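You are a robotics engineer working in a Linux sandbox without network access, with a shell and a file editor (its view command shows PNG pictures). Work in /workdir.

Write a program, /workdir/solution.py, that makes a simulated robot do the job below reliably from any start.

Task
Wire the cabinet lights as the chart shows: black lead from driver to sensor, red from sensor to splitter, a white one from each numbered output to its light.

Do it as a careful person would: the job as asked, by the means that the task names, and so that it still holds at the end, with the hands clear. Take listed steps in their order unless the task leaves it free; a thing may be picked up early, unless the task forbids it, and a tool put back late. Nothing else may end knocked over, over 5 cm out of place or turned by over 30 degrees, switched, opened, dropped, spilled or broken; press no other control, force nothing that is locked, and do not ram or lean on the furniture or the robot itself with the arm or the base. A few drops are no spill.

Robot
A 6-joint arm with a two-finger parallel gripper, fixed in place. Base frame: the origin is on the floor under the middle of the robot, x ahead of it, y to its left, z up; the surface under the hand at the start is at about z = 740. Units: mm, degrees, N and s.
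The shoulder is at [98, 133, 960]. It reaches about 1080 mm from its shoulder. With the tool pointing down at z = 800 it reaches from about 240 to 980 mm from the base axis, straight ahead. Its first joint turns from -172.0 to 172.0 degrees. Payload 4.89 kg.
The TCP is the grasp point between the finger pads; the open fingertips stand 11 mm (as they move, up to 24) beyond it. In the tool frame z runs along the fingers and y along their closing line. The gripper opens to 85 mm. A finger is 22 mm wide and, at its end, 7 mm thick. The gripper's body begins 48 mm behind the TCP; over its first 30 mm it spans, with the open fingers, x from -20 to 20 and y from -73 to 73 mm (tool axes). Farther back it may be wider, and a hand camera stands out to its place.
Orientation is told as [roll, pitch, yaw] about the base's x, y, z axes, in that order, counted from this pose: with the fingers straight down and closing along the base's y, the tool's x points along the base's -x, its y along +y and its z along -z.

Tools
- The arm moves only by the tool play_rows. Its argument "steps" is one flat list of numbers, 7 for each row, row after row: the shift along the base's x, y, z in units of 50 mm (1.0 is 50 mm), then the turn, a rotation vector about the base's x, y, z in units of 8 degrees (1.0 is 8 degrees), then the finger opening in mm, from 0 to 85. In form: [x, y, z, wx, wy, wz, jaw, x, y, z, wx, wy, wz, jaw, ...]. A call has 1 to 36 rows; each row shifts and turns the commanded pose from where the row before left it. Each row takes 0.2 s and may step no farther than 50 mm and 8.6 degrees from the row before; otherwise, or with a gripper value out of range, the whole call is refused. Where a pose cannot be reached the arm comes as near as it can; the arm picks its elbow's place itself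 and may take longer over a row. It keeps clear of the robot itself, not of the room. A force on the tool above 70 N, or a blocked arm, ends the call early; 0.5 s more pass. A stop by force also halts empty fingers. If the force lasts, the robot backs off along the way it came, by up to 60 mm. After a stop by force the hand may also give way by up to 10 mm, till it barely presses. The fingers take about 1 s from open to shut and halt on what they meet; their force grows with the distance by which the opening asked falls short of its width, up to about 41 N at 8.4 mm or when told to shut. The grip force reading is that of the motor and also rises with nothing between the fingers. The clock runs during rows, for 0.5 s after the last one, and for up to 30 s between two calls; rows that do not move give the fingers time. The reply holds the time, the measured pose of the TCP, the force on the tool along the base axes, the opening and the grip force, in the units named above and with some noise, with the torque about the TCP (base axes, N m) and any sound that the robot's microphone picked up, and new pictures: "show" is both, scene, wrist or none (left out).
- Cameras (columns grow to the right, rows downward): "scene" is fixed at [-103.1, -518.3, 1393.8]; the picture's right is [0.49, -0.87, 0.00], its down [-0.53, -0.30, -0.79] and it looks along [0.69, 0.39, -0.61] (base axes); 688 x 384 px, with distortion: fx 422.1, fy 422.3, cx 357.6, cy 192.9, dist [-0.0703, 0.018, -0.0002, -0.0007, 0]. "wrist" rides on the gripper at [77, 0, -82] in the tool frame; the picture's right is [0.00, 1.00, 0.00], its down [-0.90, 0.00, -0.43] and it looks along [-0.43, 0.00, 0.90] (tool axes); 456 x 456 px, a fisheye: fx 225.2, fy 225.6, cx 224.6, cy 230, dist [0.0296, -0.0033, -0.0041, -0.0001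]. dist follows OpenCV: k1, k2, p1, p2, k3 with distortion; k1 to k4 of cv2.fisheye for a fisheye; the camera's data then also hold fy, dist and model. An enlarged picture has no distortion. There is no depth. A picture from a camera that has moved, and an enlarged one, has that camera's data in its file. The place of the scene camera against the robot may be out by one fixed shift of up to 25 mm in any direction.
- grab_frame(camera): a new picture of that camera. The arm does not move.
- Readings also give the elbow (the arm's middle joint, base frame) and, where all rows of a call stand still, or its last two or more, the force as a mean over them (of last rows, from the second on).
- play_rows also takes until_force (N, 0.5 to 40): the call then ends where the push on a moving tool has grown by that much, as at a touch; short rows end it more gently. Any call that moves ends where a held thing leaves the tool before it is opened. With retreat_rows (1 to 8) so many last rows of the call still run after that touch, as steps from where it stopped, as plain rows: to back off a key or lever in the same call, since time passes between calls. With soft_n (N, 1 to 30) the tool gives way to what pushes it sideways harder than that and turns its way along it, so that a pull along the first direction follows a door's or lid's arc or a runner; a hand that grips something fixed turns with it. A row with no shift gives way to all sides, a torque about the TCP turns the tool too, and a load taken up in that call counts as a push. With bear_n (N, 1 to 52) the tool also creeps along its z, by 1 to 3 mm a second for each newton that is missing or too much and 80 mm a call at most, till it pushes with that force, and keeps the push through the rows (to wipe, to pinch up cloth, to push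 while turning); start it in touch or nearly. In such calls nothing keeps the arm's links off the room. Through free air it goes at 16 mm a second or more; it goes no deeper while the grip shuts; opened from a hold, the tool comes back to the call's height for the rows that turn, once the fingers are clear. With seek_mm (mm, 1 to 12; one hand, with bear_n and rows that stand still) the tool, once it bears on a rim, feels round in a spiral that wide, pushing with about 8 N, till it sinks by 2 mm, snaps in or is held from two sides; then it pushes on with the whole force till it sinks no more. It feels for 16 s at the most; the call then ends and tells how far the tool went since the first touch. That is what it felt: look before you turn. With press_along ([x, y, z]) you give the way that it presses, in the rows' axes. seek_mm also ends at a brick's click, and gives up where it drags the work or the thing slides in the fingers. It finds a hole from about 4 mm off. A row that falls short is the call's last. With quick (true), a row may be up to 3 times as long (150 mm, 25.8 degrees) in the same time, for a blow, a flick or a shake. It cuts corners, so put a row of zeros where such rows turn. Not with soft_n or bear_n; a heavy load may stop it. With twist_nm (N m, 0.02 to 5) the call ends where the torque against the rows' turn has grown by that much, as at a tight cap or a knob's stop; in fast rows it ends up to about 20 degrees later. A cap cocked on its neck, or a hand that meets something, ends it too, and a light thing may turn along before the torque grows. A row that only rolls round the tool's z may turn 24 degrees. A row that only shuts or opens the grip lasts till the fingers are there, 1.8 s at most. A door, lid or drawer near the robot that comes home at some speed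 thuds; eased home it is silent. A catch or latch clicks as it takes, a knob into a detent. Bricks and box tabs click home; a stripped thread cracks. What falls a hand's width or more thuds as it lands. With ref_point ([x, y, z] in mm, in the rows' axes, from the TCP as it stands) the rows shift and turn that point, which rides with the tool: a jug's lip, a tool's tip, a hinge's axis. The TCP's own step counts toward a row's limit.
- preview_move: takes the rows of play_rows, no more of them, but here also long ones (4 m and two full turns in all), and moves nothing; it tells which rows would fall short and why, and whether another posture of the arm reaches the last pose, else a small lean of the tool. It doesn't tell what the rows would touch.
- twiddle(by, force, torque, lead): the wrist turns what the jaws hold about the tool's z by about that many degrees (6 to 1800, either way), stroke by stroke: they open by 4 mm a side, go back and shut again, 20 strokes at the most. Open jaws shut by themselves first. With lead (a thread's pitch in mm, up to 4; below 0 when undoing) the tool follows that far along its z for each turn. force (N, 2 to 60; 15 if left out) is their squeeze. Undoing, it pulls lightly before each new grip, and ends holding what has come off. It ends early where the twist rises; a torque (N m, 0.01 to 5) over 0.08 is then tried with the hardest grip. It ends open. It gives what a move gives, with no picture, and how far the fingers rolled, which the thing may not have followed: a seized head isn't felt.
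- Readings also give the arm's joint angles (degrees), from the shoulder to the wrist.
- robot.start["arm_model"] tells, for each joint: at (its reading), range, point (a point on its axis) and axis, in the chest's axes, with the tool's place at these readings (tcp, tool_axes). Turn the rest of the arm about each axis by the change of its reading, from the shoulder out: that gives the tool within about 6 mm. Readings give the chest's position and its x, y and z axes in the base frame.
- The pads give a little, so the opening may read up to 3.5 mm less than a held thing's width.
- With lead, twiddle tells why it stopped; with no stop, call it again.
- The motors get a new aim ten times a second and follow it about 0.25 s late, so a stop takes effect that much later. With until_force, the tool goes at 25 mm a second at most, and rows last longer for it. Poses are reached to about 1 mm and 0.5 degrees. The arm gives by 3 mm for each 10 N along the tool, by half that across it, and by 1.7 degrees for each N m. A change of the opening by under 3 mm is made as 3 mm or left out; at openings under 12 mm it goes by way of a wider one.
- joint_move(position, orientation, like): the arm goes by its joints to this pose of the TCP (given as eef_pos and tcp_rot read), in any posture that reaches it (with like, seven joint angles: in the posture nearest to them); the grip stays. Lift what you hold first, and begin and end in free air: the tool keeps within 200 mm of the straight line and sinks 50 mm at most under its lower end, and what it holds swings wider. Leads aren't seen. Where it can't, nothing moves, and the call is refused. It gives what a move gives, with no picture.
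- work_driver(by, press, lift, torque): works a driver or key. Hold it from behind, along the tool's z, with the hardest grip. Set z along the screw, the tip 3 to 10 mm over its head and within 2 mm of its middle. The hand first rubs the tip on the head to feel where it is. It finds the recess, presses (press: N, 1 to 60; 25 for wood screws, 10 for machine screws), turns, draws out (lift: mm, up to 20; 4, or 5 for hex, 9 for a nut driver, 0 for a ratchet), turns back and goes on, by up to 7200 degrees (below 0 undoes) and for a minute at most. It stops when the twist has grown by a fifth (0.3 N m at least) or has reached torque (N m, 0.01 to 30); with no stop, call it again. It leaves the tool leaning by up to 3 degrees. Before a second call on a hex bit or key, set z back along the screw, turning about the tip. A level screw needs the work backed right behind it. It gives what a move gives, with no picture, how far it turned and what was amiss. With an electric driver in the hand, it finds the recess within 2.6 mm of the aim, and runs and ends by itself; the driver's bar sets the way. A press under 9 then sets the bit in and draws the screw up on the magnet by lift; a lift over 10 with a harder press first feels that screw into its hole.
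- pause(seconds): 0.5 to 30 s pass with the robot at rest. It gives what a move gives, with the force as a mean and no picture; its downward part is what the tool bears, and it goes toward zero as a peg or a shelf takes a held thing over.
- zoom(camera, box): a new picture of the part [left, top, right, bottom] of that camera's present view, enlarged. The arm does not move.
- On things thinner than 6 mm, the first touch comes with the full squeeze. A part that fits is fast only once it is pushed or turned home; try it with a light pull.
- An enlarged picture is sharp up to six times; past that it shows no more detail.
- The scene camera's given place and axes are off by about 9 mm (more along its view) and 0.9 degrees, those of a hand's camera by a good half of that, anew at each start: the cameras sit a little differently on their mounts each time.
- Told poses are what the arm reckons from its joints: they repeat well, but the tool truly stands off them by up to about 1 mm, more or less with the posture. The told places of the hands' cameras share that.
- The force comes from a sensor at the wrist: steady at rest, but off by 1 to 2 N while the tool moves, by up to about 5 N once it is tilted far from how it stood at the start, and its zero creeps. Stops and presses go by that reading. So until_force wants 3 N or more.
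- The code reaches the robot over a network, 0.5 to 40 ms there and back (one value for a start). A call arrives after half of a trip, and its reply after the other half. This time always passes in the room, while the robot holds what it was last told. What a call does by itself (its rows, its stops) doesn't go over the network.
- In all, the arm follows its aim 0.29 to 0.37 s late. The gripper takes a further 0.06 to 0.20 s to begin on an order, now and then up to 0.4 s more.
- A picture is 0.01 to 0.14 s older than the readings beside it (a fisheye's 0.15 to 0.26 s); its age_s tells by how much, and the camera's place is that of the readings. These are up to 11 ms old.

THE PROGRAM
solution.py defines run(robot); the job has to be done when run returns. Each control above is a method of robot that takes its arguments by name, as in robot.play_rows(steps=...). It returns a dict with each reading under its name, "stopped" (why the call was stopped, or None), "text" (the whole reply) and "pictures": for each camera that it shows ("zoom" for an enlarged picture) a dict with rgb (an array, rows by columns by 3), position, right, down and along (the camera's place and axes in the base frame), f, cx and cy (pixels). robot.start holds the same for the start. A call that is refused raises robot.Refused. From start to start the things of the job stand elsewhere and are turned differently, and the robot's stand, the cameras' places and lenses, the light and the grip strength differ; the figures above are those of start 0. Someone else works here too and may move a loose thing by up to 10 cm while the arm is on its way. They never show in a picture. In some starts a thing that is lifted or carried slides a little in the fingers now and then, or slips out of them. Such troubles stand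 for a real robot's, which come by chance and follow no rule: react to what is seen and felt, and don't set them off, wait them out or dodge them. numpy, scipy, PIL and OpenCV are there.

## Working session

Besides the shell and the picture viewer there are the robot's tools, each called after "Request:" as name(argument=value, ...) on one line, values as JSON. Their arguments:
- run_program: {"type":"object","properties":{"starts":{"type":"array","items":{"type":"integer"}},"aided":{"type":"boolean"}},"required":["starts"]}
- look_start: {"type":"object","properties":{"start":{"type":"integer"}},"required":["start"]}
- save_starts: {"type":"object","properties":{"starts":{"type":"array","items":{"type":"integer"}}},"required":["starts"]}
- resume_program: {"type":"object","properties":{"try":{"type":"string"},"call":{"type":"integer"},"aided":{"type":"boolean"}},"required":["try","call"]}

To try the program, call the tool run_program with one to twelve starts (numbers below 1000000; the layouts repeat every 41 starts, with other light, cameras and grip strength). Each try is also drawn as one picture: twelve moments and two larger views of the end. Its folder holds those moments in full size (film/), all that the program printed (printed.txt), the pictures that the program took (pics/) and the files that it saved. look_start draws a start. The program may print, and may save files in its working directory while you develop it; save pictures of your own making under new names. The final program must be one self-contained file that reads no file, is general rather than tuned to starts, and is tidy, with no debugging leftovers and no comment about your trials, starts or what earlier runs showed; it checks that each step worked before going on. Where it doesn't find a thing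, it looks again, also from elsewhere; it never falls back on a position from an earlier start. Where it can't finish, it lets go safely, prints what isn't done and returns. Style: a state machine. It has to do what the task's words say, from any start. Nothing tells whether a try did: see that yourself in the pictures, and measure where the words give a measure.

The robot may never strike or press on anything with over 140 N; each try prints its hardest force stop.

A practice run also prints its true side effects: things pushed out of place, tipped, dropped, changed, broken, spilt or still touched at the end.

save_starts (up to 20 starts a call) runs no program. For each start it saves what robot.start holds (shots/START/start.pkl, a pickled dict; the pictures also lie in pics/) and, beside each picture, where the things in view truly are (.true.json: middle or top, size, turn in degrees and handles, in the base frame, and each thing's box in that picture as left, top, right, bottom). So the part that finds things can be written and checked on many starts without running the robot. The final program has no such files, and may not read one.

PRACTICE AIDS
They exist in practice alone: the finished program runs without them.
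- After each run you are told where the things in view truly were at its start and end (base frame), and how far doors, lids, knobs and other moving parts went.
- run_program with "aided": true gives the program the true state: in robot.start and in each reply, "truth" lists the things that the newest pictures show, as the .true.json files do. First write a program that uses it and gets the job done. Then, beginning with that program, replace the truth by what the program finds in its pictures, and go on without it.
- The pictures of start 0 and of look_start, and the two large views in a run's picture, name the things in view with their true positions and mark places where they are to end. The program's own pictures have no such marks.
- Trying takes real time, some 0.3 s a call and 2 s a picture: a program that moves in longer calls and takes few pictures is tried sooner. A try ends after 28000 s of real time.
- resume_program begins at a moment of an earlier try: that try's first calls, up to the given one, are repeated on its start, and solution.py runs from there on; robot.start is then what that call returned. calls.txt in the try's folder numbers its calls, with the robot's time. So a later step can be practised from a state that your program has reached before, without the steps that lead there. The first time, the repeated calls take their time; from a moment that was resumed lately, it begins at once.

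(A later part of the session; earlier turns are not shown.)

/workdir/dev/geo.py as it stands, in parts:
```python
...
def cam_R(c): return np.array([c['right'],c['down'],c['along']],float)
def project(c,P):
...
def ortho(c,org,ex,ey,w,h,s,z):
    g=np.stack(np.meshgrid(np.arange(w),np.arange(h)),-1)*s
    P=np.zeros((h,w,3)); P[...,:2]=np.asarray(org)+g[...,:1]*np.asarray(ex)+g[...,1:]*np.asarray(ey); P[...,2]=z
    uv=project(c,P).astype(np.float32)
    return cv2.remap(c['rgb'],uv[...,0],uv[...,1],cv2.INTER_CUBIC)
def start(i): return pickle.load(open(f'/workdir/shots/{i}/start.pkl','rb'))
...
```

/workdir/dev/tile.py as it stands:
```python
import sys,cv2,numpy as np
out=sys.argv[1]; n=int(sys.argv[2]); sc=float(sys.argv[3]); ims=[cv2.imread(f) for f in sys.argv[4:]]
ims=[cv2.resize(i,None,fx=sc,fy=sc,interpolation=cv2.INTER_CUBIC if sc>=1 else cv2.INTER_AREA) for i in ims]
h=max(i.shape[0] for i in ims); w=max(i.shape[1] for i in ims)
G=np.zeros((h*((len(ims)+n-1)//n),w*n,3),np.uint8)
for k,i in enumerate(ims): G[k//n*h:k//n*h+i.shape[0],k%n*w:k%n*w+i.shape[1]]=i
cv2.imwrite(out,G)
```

View /workdir/dev/t.png

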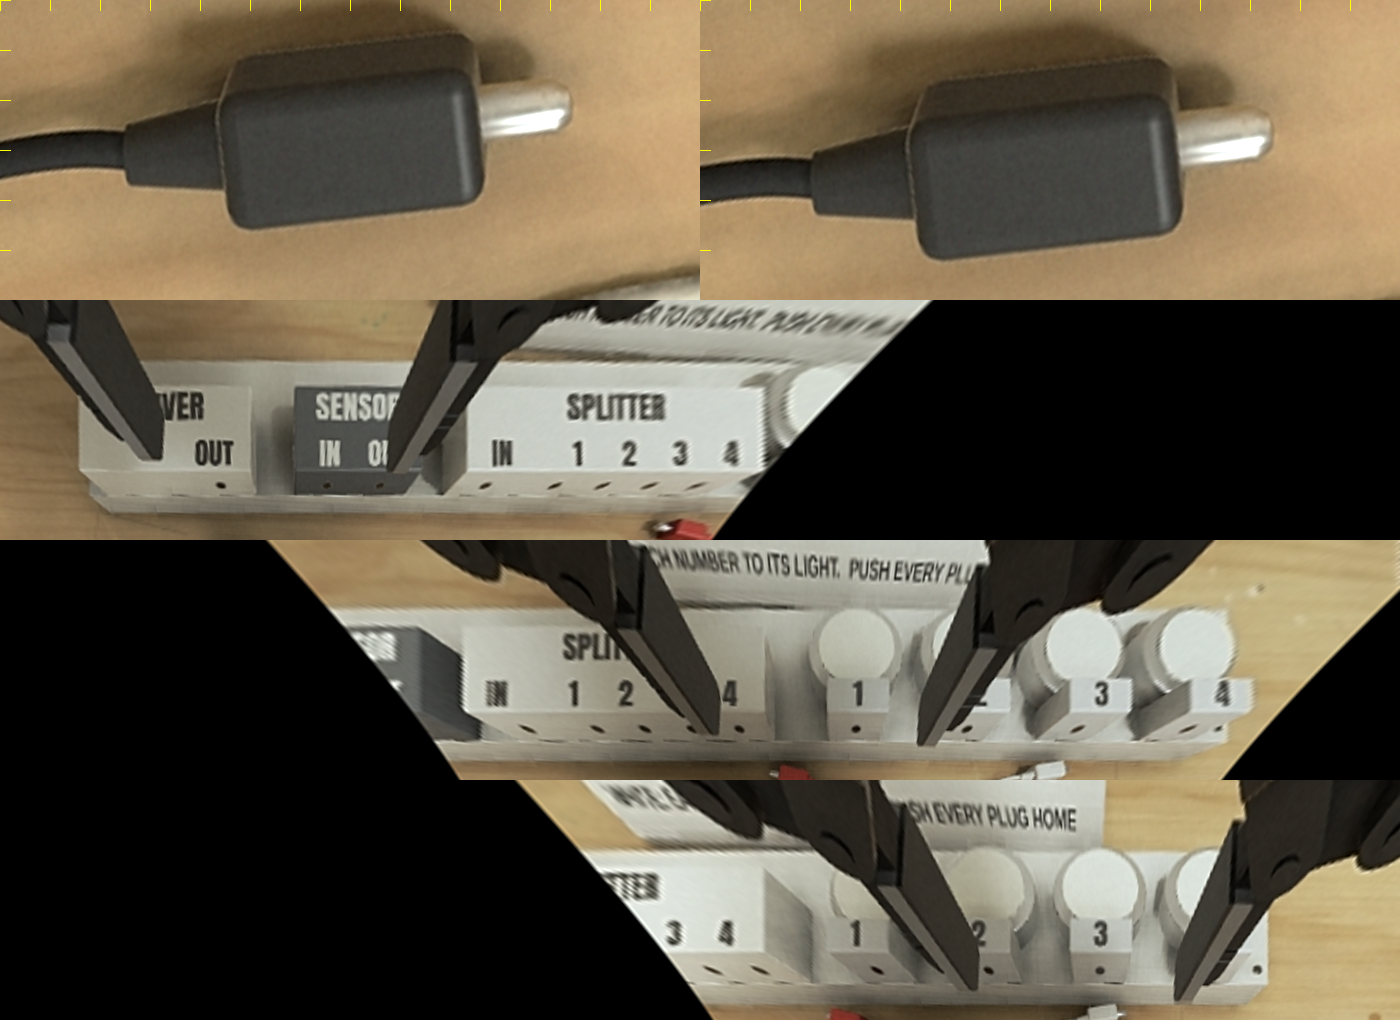

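```bash
cd /workdir; cat > dev/mot.py <<'EOF'
import numpy as np, cv2, pickle, time
from scipy.spatial.transform import Rotation as Rot
R0=np.diag([-1.,1,-1])
def rot_of(r): return Rot.from_euler('xyz',r['tcp_rot'],degrees=True).as_matrix()@R0
def tool_R(yaw,pitch=0,roll=0): return Rot.from_euler('xyz',[roll,pitch,yaw],degrees=True).as_matrix()@R0
class Arm:
    def __init__(s,robot):
        s.r=robot; s.last=robot.start; s.jaw=85.; s.sync()
    def sync(s):
        s.cp=s.p; s.ce=np.array(s.last['tcp_rot'],float)
    @property
    def p(s): return np.array(s.last['eef_pos'],float)
    @property
    def R(s): return rot_of(s.last)
    def go(s,p=None,yaw=None,pitch=0,step=45,hold=0,jaw=None,**k):
        if jaw is not None: s.jaw=jaw
        p=s.cp if p is None else np.asarray(p,float); e=s.ce if yaw is None else np.array([0,pitch,yaw],float)
        n=int(max(1,np.ceil(np.linalg.norm(p-s.cp)/step),np.ceil(np.linalg.norm(e-s.ce)/7.5)))
        Rs=[Rot.from_euler('xyz',s.ce+(e-s.ce)*i/n,degrees=True) for i in range(n+1)]
        rows=[list((p-s.cp)/n/50)+list((Rs[i+1]*Rs[i].inv()).as_rotvec(degrees=True)/8)+[s.jaw] for i in range(n)]+[[0]*6+[s.jaw]]*hold
        s.last=s.r.play_rows(steps=[float(v) for r in rows for v in r],**k)
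        s.cp=p; s.ce=e
        if s.last['stopped']: print('STOP',s.last['stopped']); s.sync()
        return s.last
    def say(s,t=''):
        r=s.last; print(t,r['clock'],'cmd',s.cp.round(1),r['eef_pos'],r['tcp_rot'],'F',r['wrist_force'],'M',r['moment'],r['width'],r['finger_force'],{k:v for k,v in r.items() if k not in ('stopped','text','clock','eef_pos','tcp_rot','wrist_force','moment','width','finger_force','joint angles','elbow','chest position','chest axes','pictures') and 'joints allow' not in k})
def zoom_at(robot,cam,P,half):
    u,v=project(cam,P)
    return robot.zoom(camera='wrist',box=[float(u-half),float(v-half),float(u+half),float(v+half)])['pictures']['zoom']
EOF
cat dev/mot.py dev/geo.py > solution.py; cat >> solution.py <<'EOF'
def run(robot):
    a=Arm(robot); log=[]
    ex=np.array([-.7066,-.7076,0]); ey=np.array([.7076,-.7066,0]); S0=np.array([919.8,35.5,779.5])-0.6*ey
    up=np.array([0,0,1.]); sc=robot.start['pictures']['scene']
    def snap():
        z=robot.zoom(camera='wrist',box=[200,220,290,310])['pictures']['zoom']
        u,v=project(sc,a.p-20*up)
        s=robot.zoom(camera='scene',box=[float(u-57),float(v-32),float(u+57),float(v+32)])['pictures']['zoom']
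        log.append(dict(p=a.p,R=a.R,z=z,s=s))
    a.go([600,-130,800],-45,jaw=24)
    for w in (24,14):
        a.go([600,-130,772],-45,jaw=w,hold=2); a.say('above')
        a.go([600,-130,755],until_force=4,step=2); a.say('touch')
        print(a.last['text'])
        a.go(hold=2); a.say('hold')
    for P,yaw,u,off in (([697,-109,747.],-139,80,0),([887,59,747.],43,0,1.5)):
        P=np.array(P)
        a.go(a.cp*[1,1,0]+[0,0,850]); 
        a.go(P+70*up,yaw,jaw=26,hold=2)
        if u==0:
            a.say(); r=a.go(show='both'); break
        a.go(P+19*up,step=15,hold=2); a.say('down'); snap()
        a.go(jaw=0); a.say('shut'); snap()
        a.go(P+(19+50)*up,step=15); a.say('lift'); snap()
        T=S0+u*ex+19*up+off*ex
        a.go(T-45*ey+15*up,-45,step=20,show='both'); a.say('front')
        a.go(T-27*ey,step=10,hold=2); a.say('near'); snap()
        for k in range(1,19):
            a.go(T-(27-k)*ey,hold=2); a.say('push %.1f'%((a.p-T)@ey))
            if k%6==0: snap()
        a.go(T-14*ey,hold=2); a.say('back')
        a.go(T-16*ey,hold=2); a.say('back')
        a.go(T-13*ey,hold=2); a.say('back')
        a.go(jaw=24,hold=3); a.say('open')
        a.go(a.cp+30*up,step=15,show='both'); snap()
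    pickle.dump(log,open('log.pkl','wb'))
EOF
```

```text
(no output)
```

Request:
run_program(starts=[0])

```text
start 0: the program ran to its end; ended at 58 s after 56 calls; force stops 0; side effects: none; picture: runs/007_start0/film.png
truly, at the start (base frame, mm): black lead middle [792.0, -25.0, 743.0]; black plug middle [887.0, 59.0, 747.0], turned -124.0 degrees; black plug middle [697.0, -109.0, 747.0], turned -125.0 degrees; red lead middle [508.0, -304.0, 744.0]; red plug middle [623.0, -231.0, 747.0], turned -123.0 degrees; red plug middle [396.0, -382.0, 747.0], turned 122.0 degrees; white lead middle [622.0, -176.0, 742.0]; white plug middle [776.0, 41.0, 747.0], turned -107.0 degrees; white plug middle [467.0, -394.0, 747.0], turned -110.0 degrees; white lead middle [563.0, -87.0, 742.0]; white plug middle [762.0, 91.0, 747.0], turned -119.0 degrees; white plug middle [363.0, -264.0, 747.0], turned -126.0 degrees; white lead middle [570.0, -34.0, 743.0]; white plug middle [766.0, 142.0, 747.0], turned -137.0 degrees; white plug middle [358.0, -182.0, 747.0], turned -135.0 degrees; white lead middle [459.0, -128.0, 742.0]
truly, at the end (base frame, mm): black lead middle [833.0, 75.0, 756.0]; black plug middle [924.0, 90.0, 747.0], turned -108.0 degrees; black plug middle [852.0, -10.0, 777.0], turned -44.0 degrees; red lead middle [508.0, -304.0, 744.0]; red plug middle [623.0, -231.0, 747.0], turned -123.0 degrees; red plug middle [396.0, -382.0, 747.0], turned 122.0 degrees; white lead middle [622.0, -176.0, 742.0]; white plug middle [776.0, 41.0, 747.0], turned -107.0 degrees; white plug middle [467.0, -394.0, 747.0], turned -110.0 degrees; white lead middle [563.0, -87.0, 742.0]; white plug middle [762.0, 91.0, 747.0], turned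 -119.0 degrees; white plug middle [363.0, -264.0, 747.0], turned -126.0 degrees; white lead middle [570.0, -34.0, 743.0]; white plug middle [766.0, 142.0, 747.0], turned -137.0 degrees; white plug middle [358.0, -182.0, 747.0], turned -135.0 degrees; white lead middle [459.0, -128.0, 742.0]
mean force': [-0.42, 2.21, -0.51]}
push -18.7 35.2 cmd [850.1  -8.  798.5] [849.2, -7.9, 796.9] [0.3, -0.3, -45.1] F [1.8, 2.3, -3.5] M [0.08, 0.05, 0.04] 13.9 41.1 {'mean force': [1.68, 2.63, -3.28]}
push -18.5 36.4 cmd [850.8  -8.7 798.5] [849.4, -7.9, 796.9] [0.2, -0.2, -45.2] F [-0.7, 3.1, -3.0] M [0.02, 0.14, 0.02] 13.9 40.9 {'mean force': [-0.93, 2.99, -2.93]}
push -17.9 37.6 cmd [851.5  -9.4 798.5] [849.8, -8.4, 797.3] [0.3, -0.2, -45.2] F [-1.7, 3.8, -2.4] M [0.1, 0.13, 0.02] 13.9 41.2 {'mean force': [-1.43, 3.89, -2.27]}
push -17.3 38.8 cmd [852.2 -10.1 798.5] [850.3, -8.8, 797.4] [0.3, -0.1, -45.2] F [-3.4, 5.5, -1.5] M [0.03, 0.12, 0.02] 13.9 41.0 {'mean force': [-2.94, 5.46, -1.85]}
push -16.9 40.1 cmd [852.9 -10.8 798.5] [850.6, -9.1, 797.4] [0.3, 0.0, -45.2] F [-3.8, 6.2, -1.2] M [0.09, 0.16, 0.02] 13.9 41.0 {'mean force': [-3.97, 6.19, -1.37]}
push -16.2 41.3 cmd [853.6 -11.5 798.5] [851.0, -9.6, 797.2] [0.2, 0.0, -45.2] F [-4.7, 6.6, -1.0] M [0.11, 0.2, 0.0] 13.9 41.0 {'mean force': [-5.26, 5.76, -0.83]}
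push -15.6 42.5 cmd [854.4 -12.2 798.5] [851.5, -10.0, 797.2] [0.1, 0.1, -45.2] F [-7.5, 6.9, -0.3] M [0.08, 0.23, -0.03] 13.9 40.2 {'mean force': [-7.58, 6.87, -0.1]}
push -15.4 43.7 cmd [855.1 -12.9 798.5] [851.7, -10.1, 797.2] [0.1, 0.1, -45.2] F [-9.0, 7.4, 0.2] M [0.08, 0.17, -0.03] 13.9 40.9 {'mean force': [-8.5, 7.46, 0.17]}
push -13.8 44.9 cmd [855.8 -13.6 798.5] [852.6, -11.4, 797.2] [0.2, 0.1, -45.2] F [-7.7, 6.8, 0.3] M [0.14, 0.15, -0.02] 13.9 40.2 {'mean force': [-7.69, 7.12, 0.38]}
push -13.2 46.1 cmd [856.5 -14.3 798.5] [853.0, -11.8, 797.2] [0.1, 0.1, -45.2] F [-8.1, 7.0, 0.1] M [0.08, 0.19, -0.03] 13.9 40.5 {'mean force': [-8.35, 6.86, 0.12]}
back 47.3 cmd [852.9 -10.8 798.5] [852.8, -11.7, 797.0] [0.4, -0.5, -45.2] F [4.3, 0.6, -3.5] M [-0.04, 0.0, 0.05] 13.9 40.7 {'mean force': [4.27, 0.78, -3.31]}
back 48.5 cmd [851.5  -9.4 798.5] [852.7, -11.7, 797.0] [0.3, -0.7, -45.2] F [8.1, -3.2, -6.0] M [-0.08, -0.03, 0.05] 13.9 41.0 {'mean force': [8.05, -3.07, -6.0]}
back 49.7 cmd [853.6 -11.5 798.5] [852.8, -11.7, 797.1] [0.2, -0.3, -45.2] F [1.0, 0.1, -5.1] M [0.02, 0.08, 0.0] 13.9 40.6 {'mean force': [1.56, 0.47, -4.51]}
open 51.7 cmd [853.6 -11.5 798.5] [852.8, -11.6, 797.0] [0.2, -0.4, -45.3] F [0.3, 0.6, -0.3] M [-0.09, 0.05, -0.02] 23.8 0.0 {'mean force': [0.17, 0.49, -0.3]}
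 57.0 cmd [887.  59. 817.] [886.3, 59.5, 816.3] [0.1, -0.2, 42.7] F [0.8, -0.3, 0.2] M [0.03, 0.11, 0.0] 26.7 0.0 {'mean force': [0.75, -0.33, 0.21]}
```

```bash
cd /workdir; d=$(ls -d runs/* | tail -1); echo $d; cat $d/printed.txt | cut -c1-260
```

```text
runs/007_start0
above 3.2 cmd [ 600. -130.  772.] [599.9, -130.1, 771.9] [-0.2, -0.1, -44.7] F [0.5, 0.8, 0.8] M [-0.12, 0.09, -0.01] 24.4 0.1 {'mean force': [0.52, 0.47, 0.36]}
STOP stopped in row 6: the force on the tool changed by as much as was asked; the commanded pose now lies on the row's line, as far along as the tool got
touch 5.0 cmd [ 600.2 -130.   764.6] [600.2, -130.0, 764.6] [-0.1, -0.1, -44.7] F [0.3, 0.2, 0.8] M [-0.02, 0.07, -0.02] 24.4 0.0 {'stopped in row 6': "the force on the tool changed by as much as was asked; the commanded pose now lies on the row's line, as far
clock: 5.0
eef_pos: [600.2, -130.0, 764.6]
tcp_rot: [-0.1, -0.1, -44.7]
wrist_force: [0.3, 0.2, 0.8]
moment: [-0.02, 0.07, -0.02]
width: 24.4
finger_force: 0.0
joint angles: [-27.4, 30.2, 0.0, 114.7, 144.9, 90.2, 17.3]
elbow: [252.9, -91.9, 1327.0]
joints allow a turn about the tool's z of: [150.0, -190.0]
chest position: [-0.0, 0.0, 960.0]
chest axes: [[1.0, 0.0, 0.0], [0.0, 1.0, 0.0], [0.0, 0.0, 1.0]]
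stopped in row 6: the force on the tool changed by as much as was asked; the commanded pose now lies on the row's line, as far along as the tool got
hold 6.2 cmd [ 600.2 -130.   764.6] [600.3, -130.0, 764.6] [-0.2, -0.1, -44.7] F [0.4, 0.0, 0.2] M [-0.01, 0.09, -0.01] 24.4 0.0 {'mean force': [0.4, 0.01, 0.4]}
above 7.4 cmd [ 600. -130.  772.] [600.5, -130.2, 772.3] [0.0, 0.4, -45.2] F [1.0, -0.1, -0.7] M [0.02, 0.14, -0.02] 14.5 0.0 {'mean force': [0.59, 0.21, -0.66]}
STOP stopped in row 6: the force on the tool changed by as much as was asked; the commanded pose now lies on the row's line, as far along as the tool got
touch 9.1 cmd [ 600.3 -130.   765.2] [600.3, -130.0, 765.2] [0.0, 0.4, -45.2] F [0.3, 0.3, 0.8] M [-0.03, 0.06, -0.01] 14.5 0.1 {'stopped in row 6': "the force on the tool changed by as much as was asked; the commanded pose now lies on the row's line, as far a
clock: 9.1
eef_pos: [600.3, -130.0, 765.2]
tcp_rot: [0.0, 0.4, -45.2]
wrist_force: [0.3, 0.3, 0.8]
moment: [-0.03, 0.06, -0.01]
width: 14.5
finger_force: 0.1
joint angles: [-27.5, 30.2, 0.0, 114.5, 144.3, 89.9, 17.7]
elbow: [253.1, -92.8, 1327.1]
joints allow a turn about the tool's z of: [150.0, -190.0]
chest position: [-0.0, 0.0, 960.0]
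chest axes: [[1.0, 0.0, 0.0], [0.0, 1.0, 0.0], [0.0, 0.0, 1.0]]
stopped in row 6: the force on the tool changed by as much as was asked; the commanded pose now lies on the row's line, as far along as the tool got
hold 10.3 cmd [ 600.3 -130.   765.2] [600.4, -130.0, 765.2] [0.0, 0.4, -45.2] F [0.4, 0.4, 0.3] M [-0.07, 0.06, 0.0] 14.5 0.0 {'mean force': [0.43, 0.29, 0.36]}
down 16.7 cmd [ 697. -109.  766.] [696.1, -109.4, 766.6] [0.2, -0.5, -139.2] F [0.6, 0.1, 0.2] M [-0.04, 0.09, 0.01] 26.4 0.1 {'mean force': [0.5, 0.03, 0.36]}
shut 18.1 cmd [ 697. -109.  766.] [696.0, -109.3, 766.6] [0.2, -0.5, -139.2] F [0.2, 0.3, 0.2] M [-0.05, 0.04, 0.01] 13.9 41.2 {'mean force': [0.36, 0.14, 0.5]}
lift 19.5 cmd [ 697. -109.  816.] [696.0, -109.3, 816.1] [0.2, -0.5, -139.2] F [0.0, -0.1, -0.1] M [0.02, 0.0, -0.01] 13.9 40.5 {}
front 22.7 cmd [831.   11.1 813.5] [830.5, 11.4, 813.5] [0.3, -0.5, -45.2] F [0.1, -0.5, 0.1] M [0.05, 0.02, -0.01] 13.9 41.5 {}
near 24.4 cmd [843.7  -1.6 798.5] [842.8, -2.1, 798.0] [0.2, -0.4, -45.3] F [0.6, -0.2, 0.2] M [0.01, 0.1, -0.01] 13.9 40.6 {'mean force': [0.6, -0.32, 0.07]}
push -26.3 25.6 cmd [844.4  -2.3 798.5] [843.4, -3.0, 797.9] [0.2, -0.4, -45.2] F [0.1, 0.3, 0.1] M [-0.05, 0.01, -0.01] 13.9 41.0 {'mean force': [0.13, 0.17, 0.06]}
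push -25.2 26.8 cmd [845.2  -3.  798.5] [844.5, -3.4, 799.0] [0.2, -0.4, -45.2] F [-0.3, 0.3, -0.5] M [-0.06, -0.06, -0.03] 13.9 40.7 {'mean force': [-0.29, 0.02, -0.34]}
push -24.1 28.0 cmd [845.9  -3.7 798.5] [845.2, -4.2, 798.7] [0.2, -0.4, -45.2] F [-0.1, 0.3, -0.8] M [-0.06, -0.01, -0.02] 13.9 40.4 {'mean force': [0.07, 0.18, -0.8]}
push -23.1 29.2 cmd [846.6  -4.4 798.5] [845.8, -5.0, 798.6] [0.2, -0.4, -45.2] F [0.2, -0.1, -0.8] M [0.0, 0.04, -0.02] 13.9 40.9 {'mean force': [0.37, 0.05, -0.62]}
push -22.2 30.4 cmd [847.3  -5.1 798.5] [846.2, -6.0, 798.9] [0.2, -0.4, -45.2] F [0.4, 0.2, -0.7] M [-0.04, 0.07, -0.02] 13.9 40.8 {'mean force': [0.39, 0.13, -0.66]}
push -21.1 31.6 cmd [848.   -5.8 798.5] [847.3, -6.4, 798.9] [0.2, -0.4, -45.2] F [0.5, 0.7, -0.3] M [-0.13, 0.08, -0.02] 13.9 40.6 {'mean force': [0.44, 0.66, -0.22]}
push -20.1 32.8 cmd [848.7  -6.6 798.5] [847.8, -7.3, 798.7] [0.2, -0.4, -45.3] F [0.4, 1.4, -0.3] M [-0.2, 0.06, -0.02] 13.9 40.1 {'mean force': [0.32, 1.09, -0.4]}
push -19.7 34.0 cmd [849.4  -7.3 798.5] [848.0, -7.7, 798.3] [0.2, -0.3, -45.2] F [-0.6, 2.8, -0.4] M [-0.04, 0.1, -0.01] 13.9 40.7 {'mean force': [-0.42, 2.21, -0.51]}
push -18.7 35.2 cmd [850.1  -8.  798.5] [849.2, -7.9, 796.9] [0.3, -0.3, -45.1] F [1.8, 2.3, -3.5] M [0.08, 0.05, 0.04] 13.9 41.1 {'mean force': [1.68, 2.63, -3.28]}
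push -18.5 36.4 cmd [850.8  -8.7 798.5] [849.4, -7.9, 796.9] [0.2, -0.2, -45.2] F [-0.7, 3.1, -3.0] M [0.02, 0.14, 0.02] 13.9 40.9 {'mean force': [-0.93, 2.99, -2.93]}
push -17.9 37.6 cmd [851.5  -9.4 798.5] [849.8, -8.4, 797.3] [0.3, -0.2, -45.2] F [-1.7, 3.8, -2.4] M [0.1, 0.13, 0.02] 13.9 41.2 {'mean force': [-1.43, 3.89, -2.27]}
push -17.3 38.8 cmd [852.2 -10.1 798.5] [850.3, -8.8, 797.4] [0.3, -0.1, -45.2] F [-3.4, 5.5, -1.5] M [0.03, 0.12, 0.02] 13.9 41.0 {'mean force': [-2.94, 5.46, -1.85]}
push -16.9 40.1 cmd [852.9 -10.8 798.5] [850.6, -9.1, 797.4] [0.3, 0.0, -45.2] F [-3.8, 6.2, -1.2] M [0.09, 0.16, 0.02] 13.9 41.0 {'mean force': [-3.97, 6.19, -1.37]}
push -16.2 41.3 cmd [853.6 -11.5 798.5] [851.0, -9.6, 797.2] [0.2, 0.0, -45.2] F [-4.7, 6.6, -1.0] M [0.11, 0.2, 0.0] 13.9 41.0 {'mean force': [-5.26, 5.76, -0.83]}
push -15.6 42.5 cmd [854.4 -12.2 798.5] [851.5, -10.0, 797.2] [0.1, 0.1, -45.2] F [-7.5, 6.9, -0.3] M [0.08, 0.23, -0.03] 13.9 40.2 {'mean force': [-7.58, 6.87, -0.1]}
push -15.4 43.7 cmd [855.1 -12.9 798.5] [851.7, -10.1, 797.2] [0.1, 0.1, -45.2] F [-9.0, 7.4, 0.2] M [0.08, 0.17, -0.03] 13.9 40.9 {'mean force': [-8.5, 7.46, 0.17]}
push -13.8 44.9 cmd [855.8 -13.6 798.5] [852.6, -11.4, 797.2] [0.2, 0.1, -45.2] F [-7.7, 6.8, 0.3] M [0.14, 0.15, -0.02] 13.9 40.2 {'mean force': [-7.69, 7.12, 0.38]}
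push -13.2 46.1 cmd [856.5 -14.3 798.5] [853.0, -11.8, 797.2] [0.1, 0.1, -45.2] F [-8.1, 7.0, 0.1] M [0.08, 0.19, -0.03] 13.9 40.5 {'mean force': [-8.35, 6.86, 0.12]}
back 47.3 cmd [852.9 -10.8 798.5] [852.8, -11.7, 797.0] [0.4, -0.5, -45.2] F [4.3, 0.6, -3.5] M [-0.04, 0.0, 0.05] 13.9 40.7 {'mean force': [4.27, 0.78, -3.31]}
back 48.5 cmd [851.5  -9.4 798.5] [852.7, -11.7, 797.0] [0.3, -0.7, -45.2] F [8.1, -3.2, -6.0] M [-0.08, -0.03, 0.05] 13.9 41.0 {'mean force': [8.05, -3.07, -6.0]}
back 49.7 cmd [853.6 -11.5 798.5] [852.8, -11.7, 797.1] [0.2, -0.3, -45.2] F [1.0, 0.1, -5.1] M [0.02, 0.08, 0.0] 13.9 40.6 {'mean force': [1.56, 0.47, -4.51]}
open 51.7 cmd [853.6 -11.5 798.5] [852.8, -11.6, 797.0] [0.2, -0.4, -45.3] F [0.3, 0.6, -0.3] M [-0.09, 0.05, -0.02] 23.8 0.0 {'mean force': [0.17, 0.49, -0.3]}
 57.0 cmd [887.  59. 817.] [886.3, 59.5, 816.3] [0.1, -0.2, 42.7] F [0.8, -0.3, 0.2] M [0.03, 0.11, 0.0] 26.7 0.0 {'mean force': [0.75, -0.33, 0.21]}
```

```bash
cd /workdir/dev; python3 -c "
from geo import *
L=pickle.load(open('../runs/007_start0/log.pkl','rb'))
ims=[l['z']['rgb'][:,:,::-1] for l in L]
print(len(ims))
ims=[ims[i] for i in (0,1,3,4,6,7)]
A=np.vstack([np.hstack(ims[j:j+3]) for j in range(0,6,3)])
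B=np.hstack([L[i]['s']['rgb'][:380,:684,::-1] for i in (3,7)])
cv2.imwrite('t.png',np.vstack([A,B]))
"; ls ../runs/007_start0/pics | tail -8; python3 tile.py t2.png 2 1 $(ls ../runs/007_start0/pics/*_scene.png | tail -1) $(ls ../runs/007_start0/pics/*_wrist.png | tail -2 | head -1)
```

```text
8
060_zoom.json
060_zoom.png
061_zoom.json
061_zoom.png
064_scene.json
064_scene.png
064_wrist.json
064_wrist.png
```

View /workdir/dev/t.png

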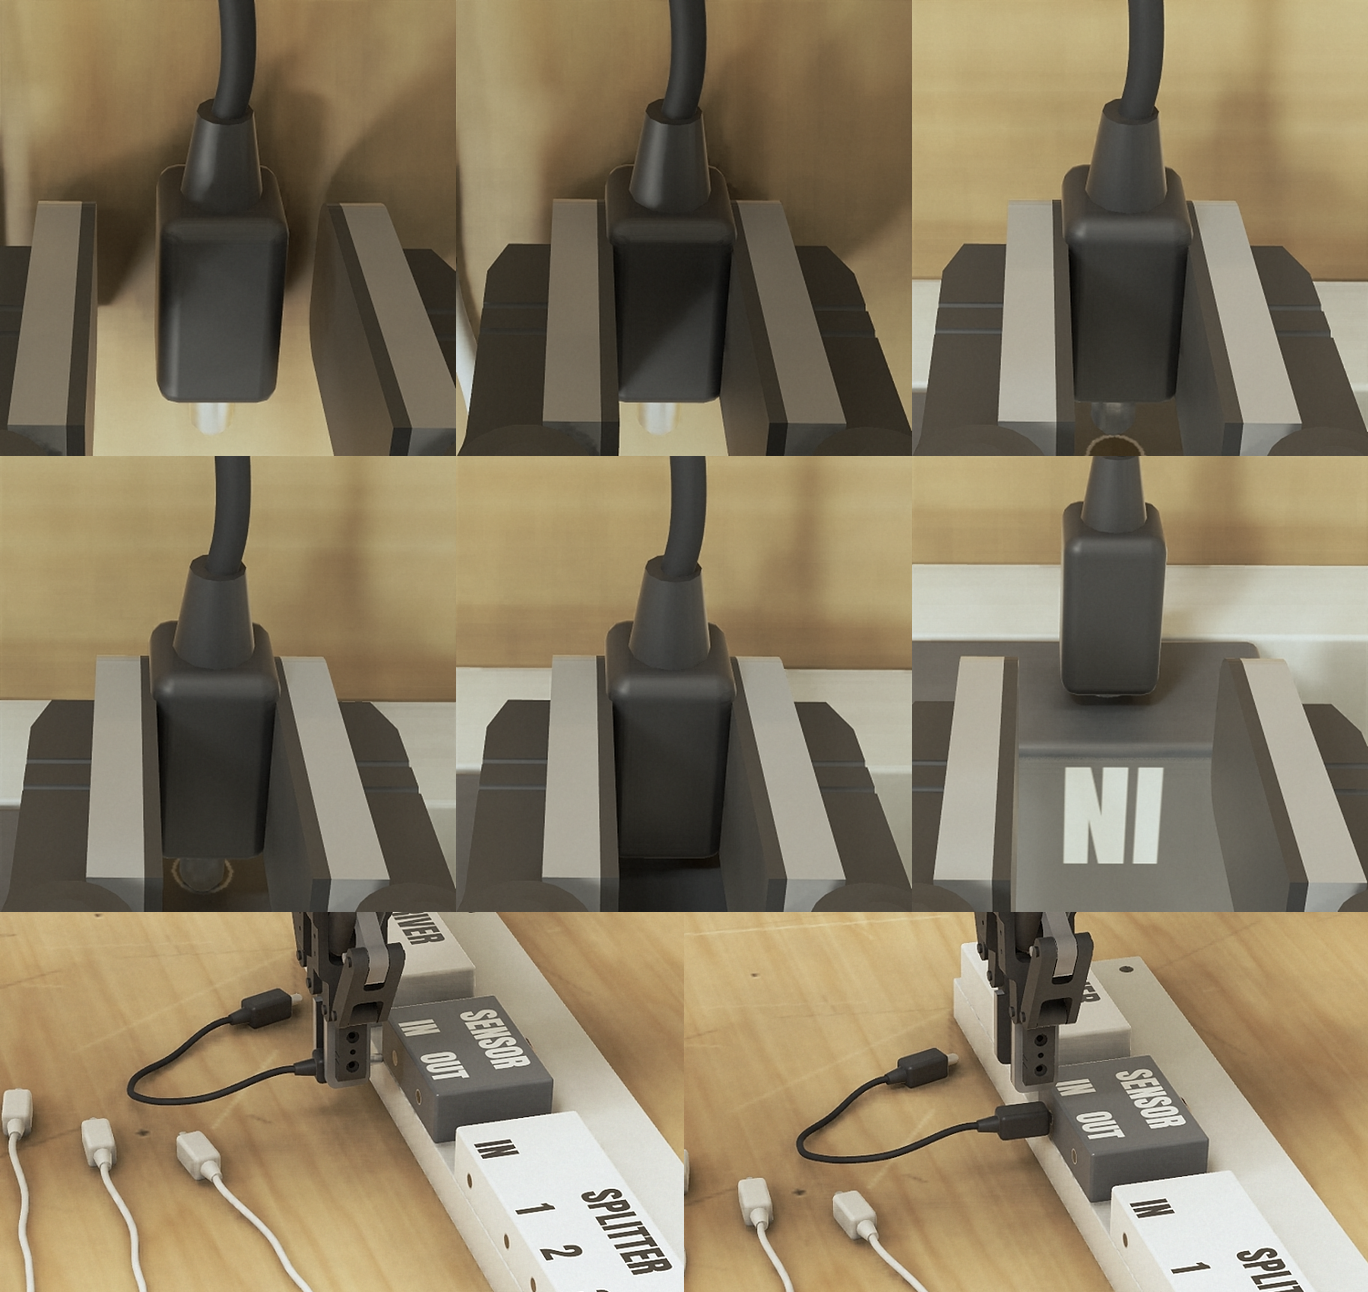

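View /workdir/dev/t2.png

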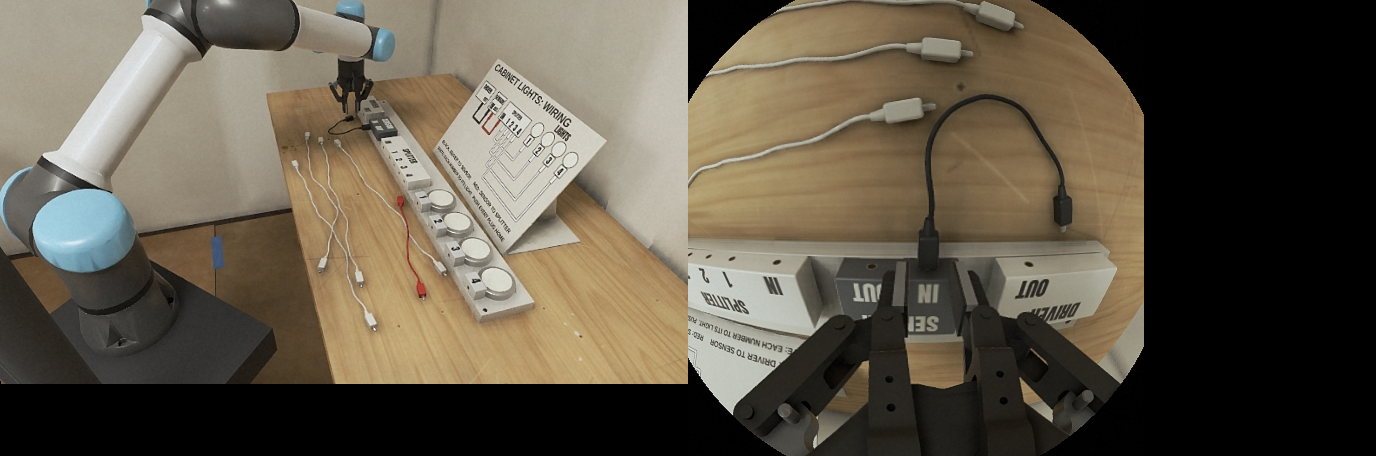

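```bash
cd /workdir/dev; cat > rail0.py <<'EOF'
from geo import *
import time
def plan_view(c,half=1500,s=8.,z=790):
    n=int(2*half/s); g=(np.arange(n)+.5)*s-half
    P=np.stack([*np.meshgrid(g,g),np.full((n,n),z)],-1)
    uv=project(c,P).astype(np.float32); q=(P-c['position'])@cam_R(c).T
    cosv=q[...,2]/np.linalg.norm(q,axis=-1); h,w=c['rgb'].shape[:2]
    ok=(cosv>0.55)&(uv[...,0]>0)&(uv[...,1]>0)&(uv[...,0]<w-1)&(uv[...,1]<h-1)
    im=cv2.remap(cv2.GaussianBlur(c['rgb'],(0,0),1),uv[...,0],uv[...,1],cv2.INTER_LINEAR).astype(np.float32)
    return im,ok,g
def find_rail(c):
    s=8.; im,ok,g=plan_view(c)
    l=np.log(im+6); warm=l[...,0]-l[...,2]; lum=l.mean(-1)
    k=ok.astype(np.float32)
    blur=lambda a,sg: cv2.GaussianBlur(a*k,(0,0),sg)/(cv2.GaussianBlur(k,(0,0),sg)+1e-3)
    grey=np.clip((blur(warm,12)-warm)/0.2,-1,1)*k
    bright=np.clip((lum-blur(lum,12))/0.5,-1,1)*k
    r=np.arange(-60,61)*s; X,Y=np.meshgrid(r,r); out=[]
    GX,GY=np.meshgrid(g,g)
    for a in np.radians(np.arange(0,360,2.5)):
        e=np.array([np.cos(a),np.sin(a)]); u=X*e[0]+Y*e[1]+320; v=X*e[1]-Y*e[0]
        box=lambda u0,u1,v0,v1: ((u>u0)&(u<u1)&(v>v0)&(v<v1)).astype(np.float32)
        nrm=lambda m:m/m.sum()
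        kg=nrm(box(-90,730,-80,0))-0.5*nrm(box(-90,730,50,110))-0.2*nrm(box(-90,730,-150,-120))-0.3*nrm(box(-155,-125,-90,0)+box(765,795,-90,0))
        kb=0.5*nrm(box(-85,20,-55,0)+box(185,380,-55,0))-0.5*nrm(box(62,138,-55,0))
        sc=cv2.filter2D(grey,-1,kg,borderType=cv2.BORDER_CONSTANT)+cv2.filter2D(bright,-1,kb,borderType=cv2.BORDER_CONSTANT)
        front=-(GX*e[1]-GY*e[0]); sc[(front<250)|(np.hypot(GX,GY)>1150)]=-9
        i=np.unravel_index(sc.argmax(),sc.shape); out.append((sc[i],np.array([GX[i],GY[i]])-320*e,a))
    out.sort(key=lambda t:-t[0]); keep=[]
    for o in out:
        if all(np.linalg.norm(o[1]-q[1])>150 or abs(np.sin((o[2]-q[2])/2))>0.15 for q in keep): keep.append(o)
    return keep[:3]
if __name__=='__main__':
    ims=[];res={}
    for i in list(range(44))+[82]:
        c=start(i)['pictures']['scene']; t=time.time(); k=find_rail(c); sc,o,a=k[0]; res[i]=(o,a)
        e=np.array([np.cos(a),np.sin(a)]); n=np.array([e[1],-e[0]])
        print(i,[round(float(x[0]),2) for x in k],o.round(),round(np.degrees(a)),'robot uv',round(-o@e),round(-o@n),'r1',round(np.hypot(*(o+25*n-[60,0]))),round(time.time()-t,1))
        im=ortho(c,o-200*e-130*n,e,n,450,100,2.3,793); cv2.putText(im,str(i),(5,25),0,0.7,(0,255,0),2)
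        for u in (0,80,120,200,253,289,325,361,450,535,620,705): cv2.circle(im,(int((u+200)/2.3),int(130/2.3)),2,(255,0,0),-1)
        ims.append(im[:,:,::-1])
    cv2.imwrite('t.png',np.vstack([np.hstack(ims[j:j+3]) for j in range(0,45,3)])); pickle.dump(res,open('rails.pkl','wb'))
EOF
python3 rail0.py
```

```text
0 [1.71, 0.93, 0.9] [922.  42.] 225 robot uv 682 622 r1 847 1.8
1 [1.8, 1.19, 1.06] [520. 776.] 270 robot uv 776 520 r1 890 1.7
2 [1.79, 1.04, 1.01] [ 704. -680.] 180 robot uv 704 680 r1 919 1.7
3 [1.95, 1.17, 1.11] [ 898. -118.] 225 robot uv 552 718 r1 827 1.6
4 [1.67, 1.19, 0.95] [ 656. -688.] 180 robot uv 656 688 r1 892 1.7
5 [2.05, 1.06, 1.01] [ 680. -650.] 182 robot uv 651 679 r1 879 1.8
6 [1.86, 1.2, 1.19] [826. 456.] 272 robot uv 419 845 r1 869 1.8
7 [1.78, 1.11, 1.1] [ 696. -568.] 180 robot uv 696 568 r1 836 1.7
8 [1.94, 1.06, 1.05] [ 648. -568.] 180 robot uv 648 568 r1 800 1.7
9 [1.82, 1.17, 1.13] [ 792. -608.] 180 robot uv 792 608 r1 936 1.7
10 [1.74, 1.19, 1.15] [ 744. -568.] 180 robot uv 744 568 r1 873 1.6
11 [1.92, 1.16, 1.14] [ 768. -650.] 182 robot uv 739 683 r1 943 1.7
12 [1.81, 1.17, 0.98] [914. 154.] 225 robot uv 756 537 r1 854 1.6
13 [1.64, 1.12, 1.1] [ 760. -562.] 182 robot uv 734 595 r1 881 1.5
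14 [1.84, 1.1, 1.01] [ 704. -584.] 180 robot uv 704 584 r1 853 1.5
15 [1.83, 1.13, 1.11] [ 648. -608.] 180 robot uv 648 608 r1 828 1.4
16 [1.84, 1.13, 1.05] [ 736. -592.] 180 robot uv 736 592 r1 882 1.5
17 [1.86, 1.18, 0.96] [ 962. -174.] 225 robot uv 558 803 r1 898 1.5
18 [1.91, 1.1, 1.09] [504. 840.] 270 robot uv 840 504 r1 939 1.6
19 [1.93, 1.1, 0.97] [ 760. -632.] 180 robot uv 760 632 r1 927 1.8
20 [2.01, 1.14, 1.0] [128. 560.] 0 robot uv -128 560 r1 539 1.7
21 [1.74, 1.34, 1.17] [ 712. -584.] 180 robot uv 712 584 r1 859 1.7
22 [1.99, 1.16, 1.13] [ 744. -642.] 182 robot uv 715 674 r1 920 1.7
23 [1.76, 0.98, 0.96] [ 800. -512.] 180 robot uv 800 512 r1 886 1.8
24 [1.93, 1.43, 1.21] [ 760. -632.] 180 robot uv 760 632 r1 927 1.7
25 [1.91, 1.35, 1.19] [ 672. -672.] 180 robot uv 672 672 r1 891 1.7
26 [1.99, 1.15, 1.11] [ 720. -538.] 182 robot uv 696 569 r1 835 1.7
27 [1.87, 1.04, 1.01] [ 728. -586.] 182 robot uv 701 617 r1 871 1.7
28 [1.86, 1.14, 1.04] [ 752. -640.] 180 robot uv 752 640 r1 926 1.6
29 [1.9, 1.06, 1.05] [ 592. -584.] 180 robot uv 592 584 r1 772 1.6
30 [1.86, 1.09, 1.03] [696. 672.] 270 robot uv 672 696 r1 908 1.7
31 [1.66, 1.25, 1.1] [ 792. -656.] 180 robot uv 792 656 r1 966 1.7
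32 [1.68, 1.37, 1.17] [ 672. -480.] 180 robot uv 672 480 r1 763 1.8
33 [1.78, 1.08, 0.98] [576. 704.] 270 robot uv 704 576 r1 858 1.7
34 [1.87, 1.19, 1.12] [ 816. -544.] 180 robot uv 816 544 r1 917 1.7
35 [1.92, 1.14, 1.06] [ 656. -538.] 182 robot uv 632 566 r1 785 1.7
36 [1.63, 0.83, 0.81] [ 672. -544.] 180 robot uv 672 544 r1 802 1.7
37 [1.8, 1.1, 1.04] [ 680. -520.] 180 robot uv 680 520 r1 793 1.7
38 [1.96, 0.85, 0.83] [ 586. -422.] 225 robot uv 116 713 r1 650 1.6
39 [1.89, 1.15, 1.09] [ 800. -504.] 180 robot uv 800 504 r1 881 1.6
40 [1.23, 1.22, 1.06] [ 501. -486.] 188 robot uv 434 547 r1 636 1.6
41 [1.74, 1.46, 1.2] [906.  58.] 225 robot uv 682 600 r1 832 1.6
42 [1.83, 1.18, 1.15] [520. 800.] 270 robot uv 800 520 r1 911 1.7
43 [1.66, 1.26, 1.06] [ 664. -664.] 180 robot uv 664 664 r1 879 1.8
82 [1.78, 0.98, 0.97] [882.  10.] 225 robot uv 631 617 r1 805 1.7
```

View /workdir/dev/t.png

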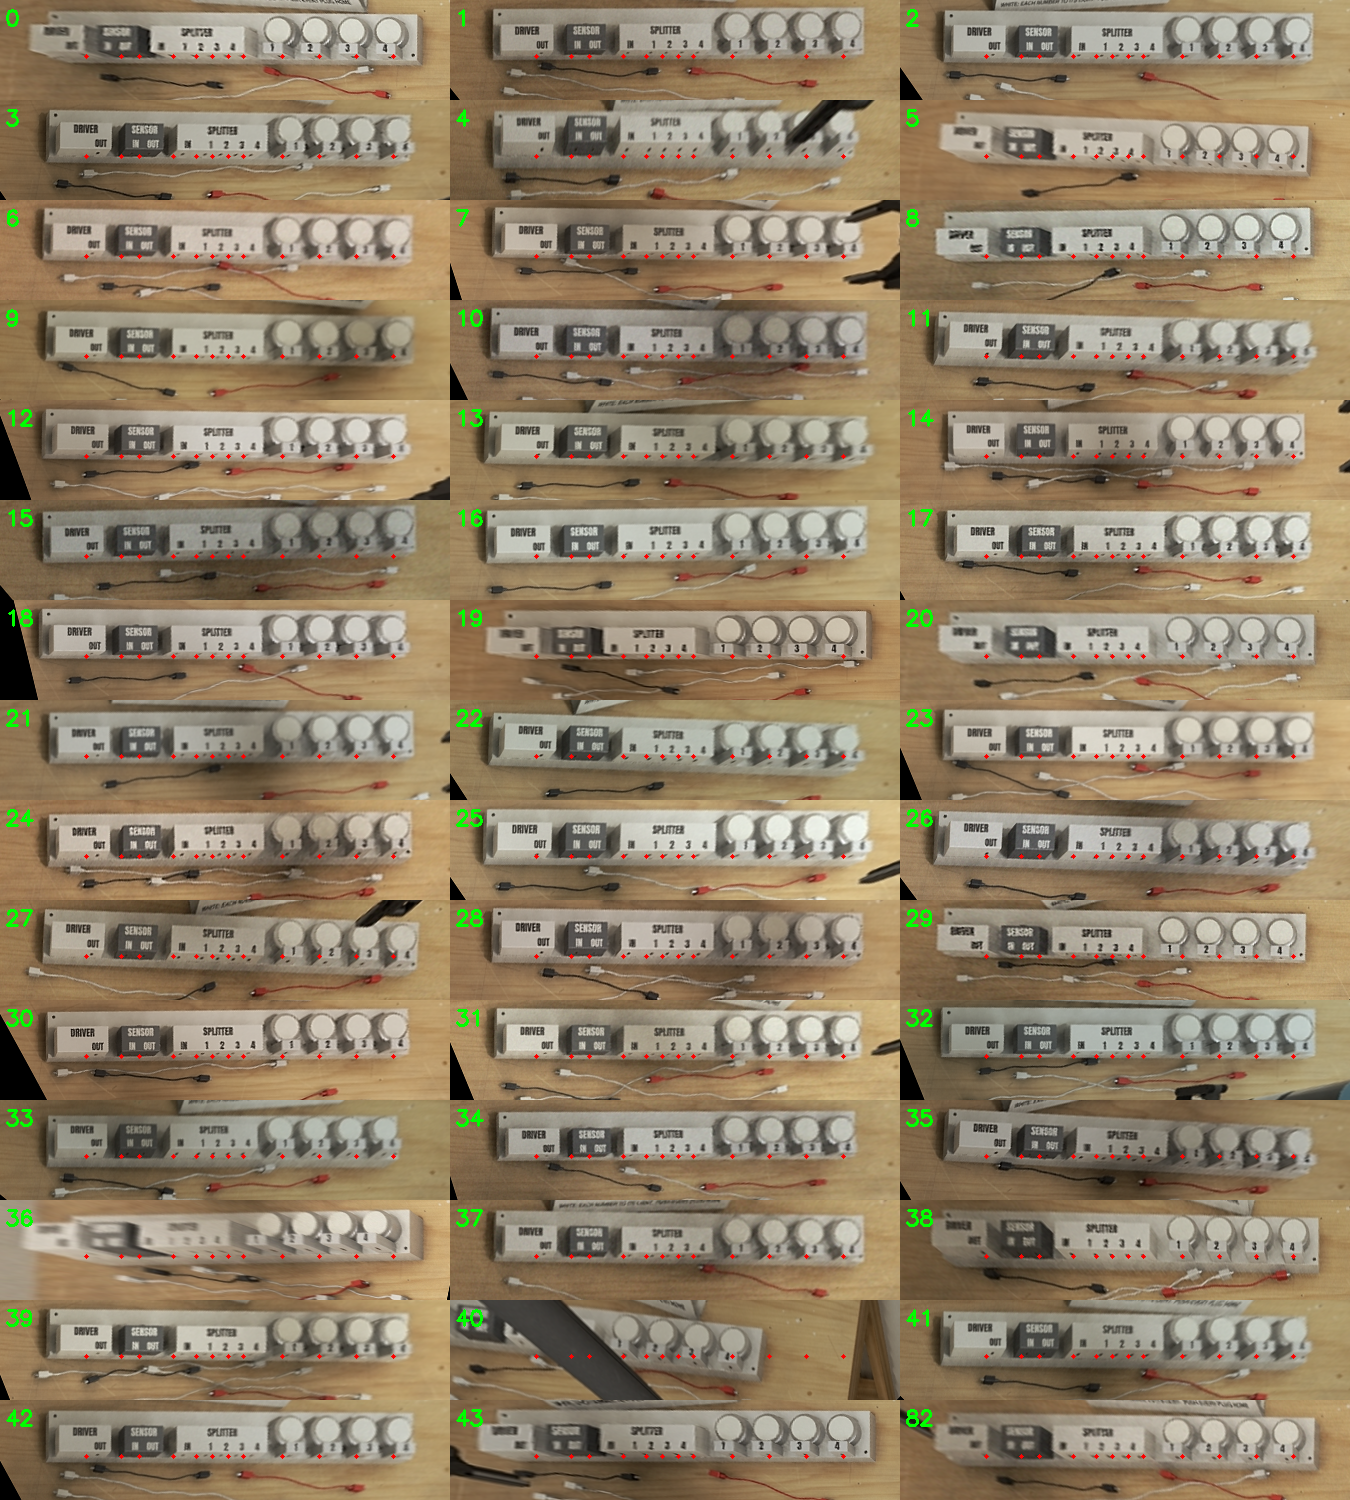

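```bash
cd /workdir; sed -i "s/if s.last\['stopped'\]: print('STOP',s.last\['stopped'\]); s.sync()/if s.last['stopped']: print('STOP',s.last['stopped'][:60]); s.sync()/; s/and 'joints allow' not in k/and 'joints allow' not in k and 'stopped' not in k and 'mean f' not in k/" dev/mot.py
cat dev/mot.py dev/geo.py > solution.py; cat >> solution.py <<'EOF'
def run(robot):
    a=Arm(robot); log=[]
    ex=np.array([-.7066,-.7076,0]); ey=np.array([.7076,-.7066,0]); S0=np.array([919.8,35.5,777])-1.6*ey
    up=np.array([0,0,1.]); sc=robot.start['pictures']['scene']
    def snap():
        z=robot.zoom(camera='wrist',box=[200,220,290,310])['pictures']['zoom']
        u,v=project(sc,a.p-20*up)
        s=robot.zoom(camera='scene',box=[float(u-57),float(v-32),float(u+57),float(v+32)])['pictures']['zoom']
        log.append(dict(p=a.p,R=a.R,z=z,s=s))
    def rel(T): return np.round([(a.p-T)@ex,(a.p-T)@ey,(a.p-T)[2]],1), np.round(np.array([ex,ey,up])@a.last['wrist_force'],1)
    P=np.array([697,-109,747.])
    a.go(P+70*up,-139,jaw=26,hold=2)
    a.go(P+19*up,step=15,hold=2); a.say('down')
    a.go(jaw=0); a.go(P+(19+50)*up,step=15)
    T=S0+80*ex+19*up
    a.go(T-45*ey+15*up,-45,step=20)
    for du,dz in [(2,0),(3,0),(-3,0),(4,0),(0,2),(0,3),(0,-3),(0,4)]:
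        a.go(T-28*ey+du*ex+dz*up,-45,hold=2); p0=rel(T)[0]
        a.go(T-15*ey+du*ex+dz*up,-45,step=2,hold=2); print(du,dz,p0,*rel(T))
    a.go(T-28*ey,-45,hold=2)
    for d in (-17,-13,-11,-9,-7,-5,-3,-1,1,3):
        a.go(T+d*ey,-45,step=2,hold=2); print(d,*rel(T)); a.say()
    snap()
    for d in (-8,-12,-14,-16,-12):
        a.go(T+d*ey,-45,step=2,hold=2); print(d,*rel(T))
    a.go(jaw=24,hold=3); a.go(a.cp+30*up,step=15); snap()
    a.go(a.cp+60*up)
    # clearance to the rail
    for roll in (0,15,30):
      for z in (768,):
        Q=S0+300*ex-70*ey; Q[2]=z+ (4 if roll else 0)
        R=Rot.from_rotvec(ex*np.radians(roll)).as_matrix()@tool_R(-135)
        e=Rot.from_matrix(R@R0.T).as_euler('xyz',degrees=True)
        a.go(Q+60*up,-135); 
        n=4; w=Rot.from_matrix(R@tool_R(-135).T).as_rotvec(degrees=True)/8/n
        a.last=robot.play_rows(steps=[0,0,-60/50/n,*map(float,w),24.]*n)
        a.last=robot.play_rows(steps=[*map(float,ey*0.1),0,0,0,24.]*14,until_force=4); print('roll',roll,a.last['tcp_rot'],a.R[:,2]@ey,*rel(S0+300*ex)); snap()
        a.last=robot.play_rows(steps=[*map(float,(-ey*30+up*60)/50/n),*map(float,-w),24.]*n); a.sync()
    pickle.dump(log,open('log.pkl','wb'))
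EOF
```

```text
(no output)
```

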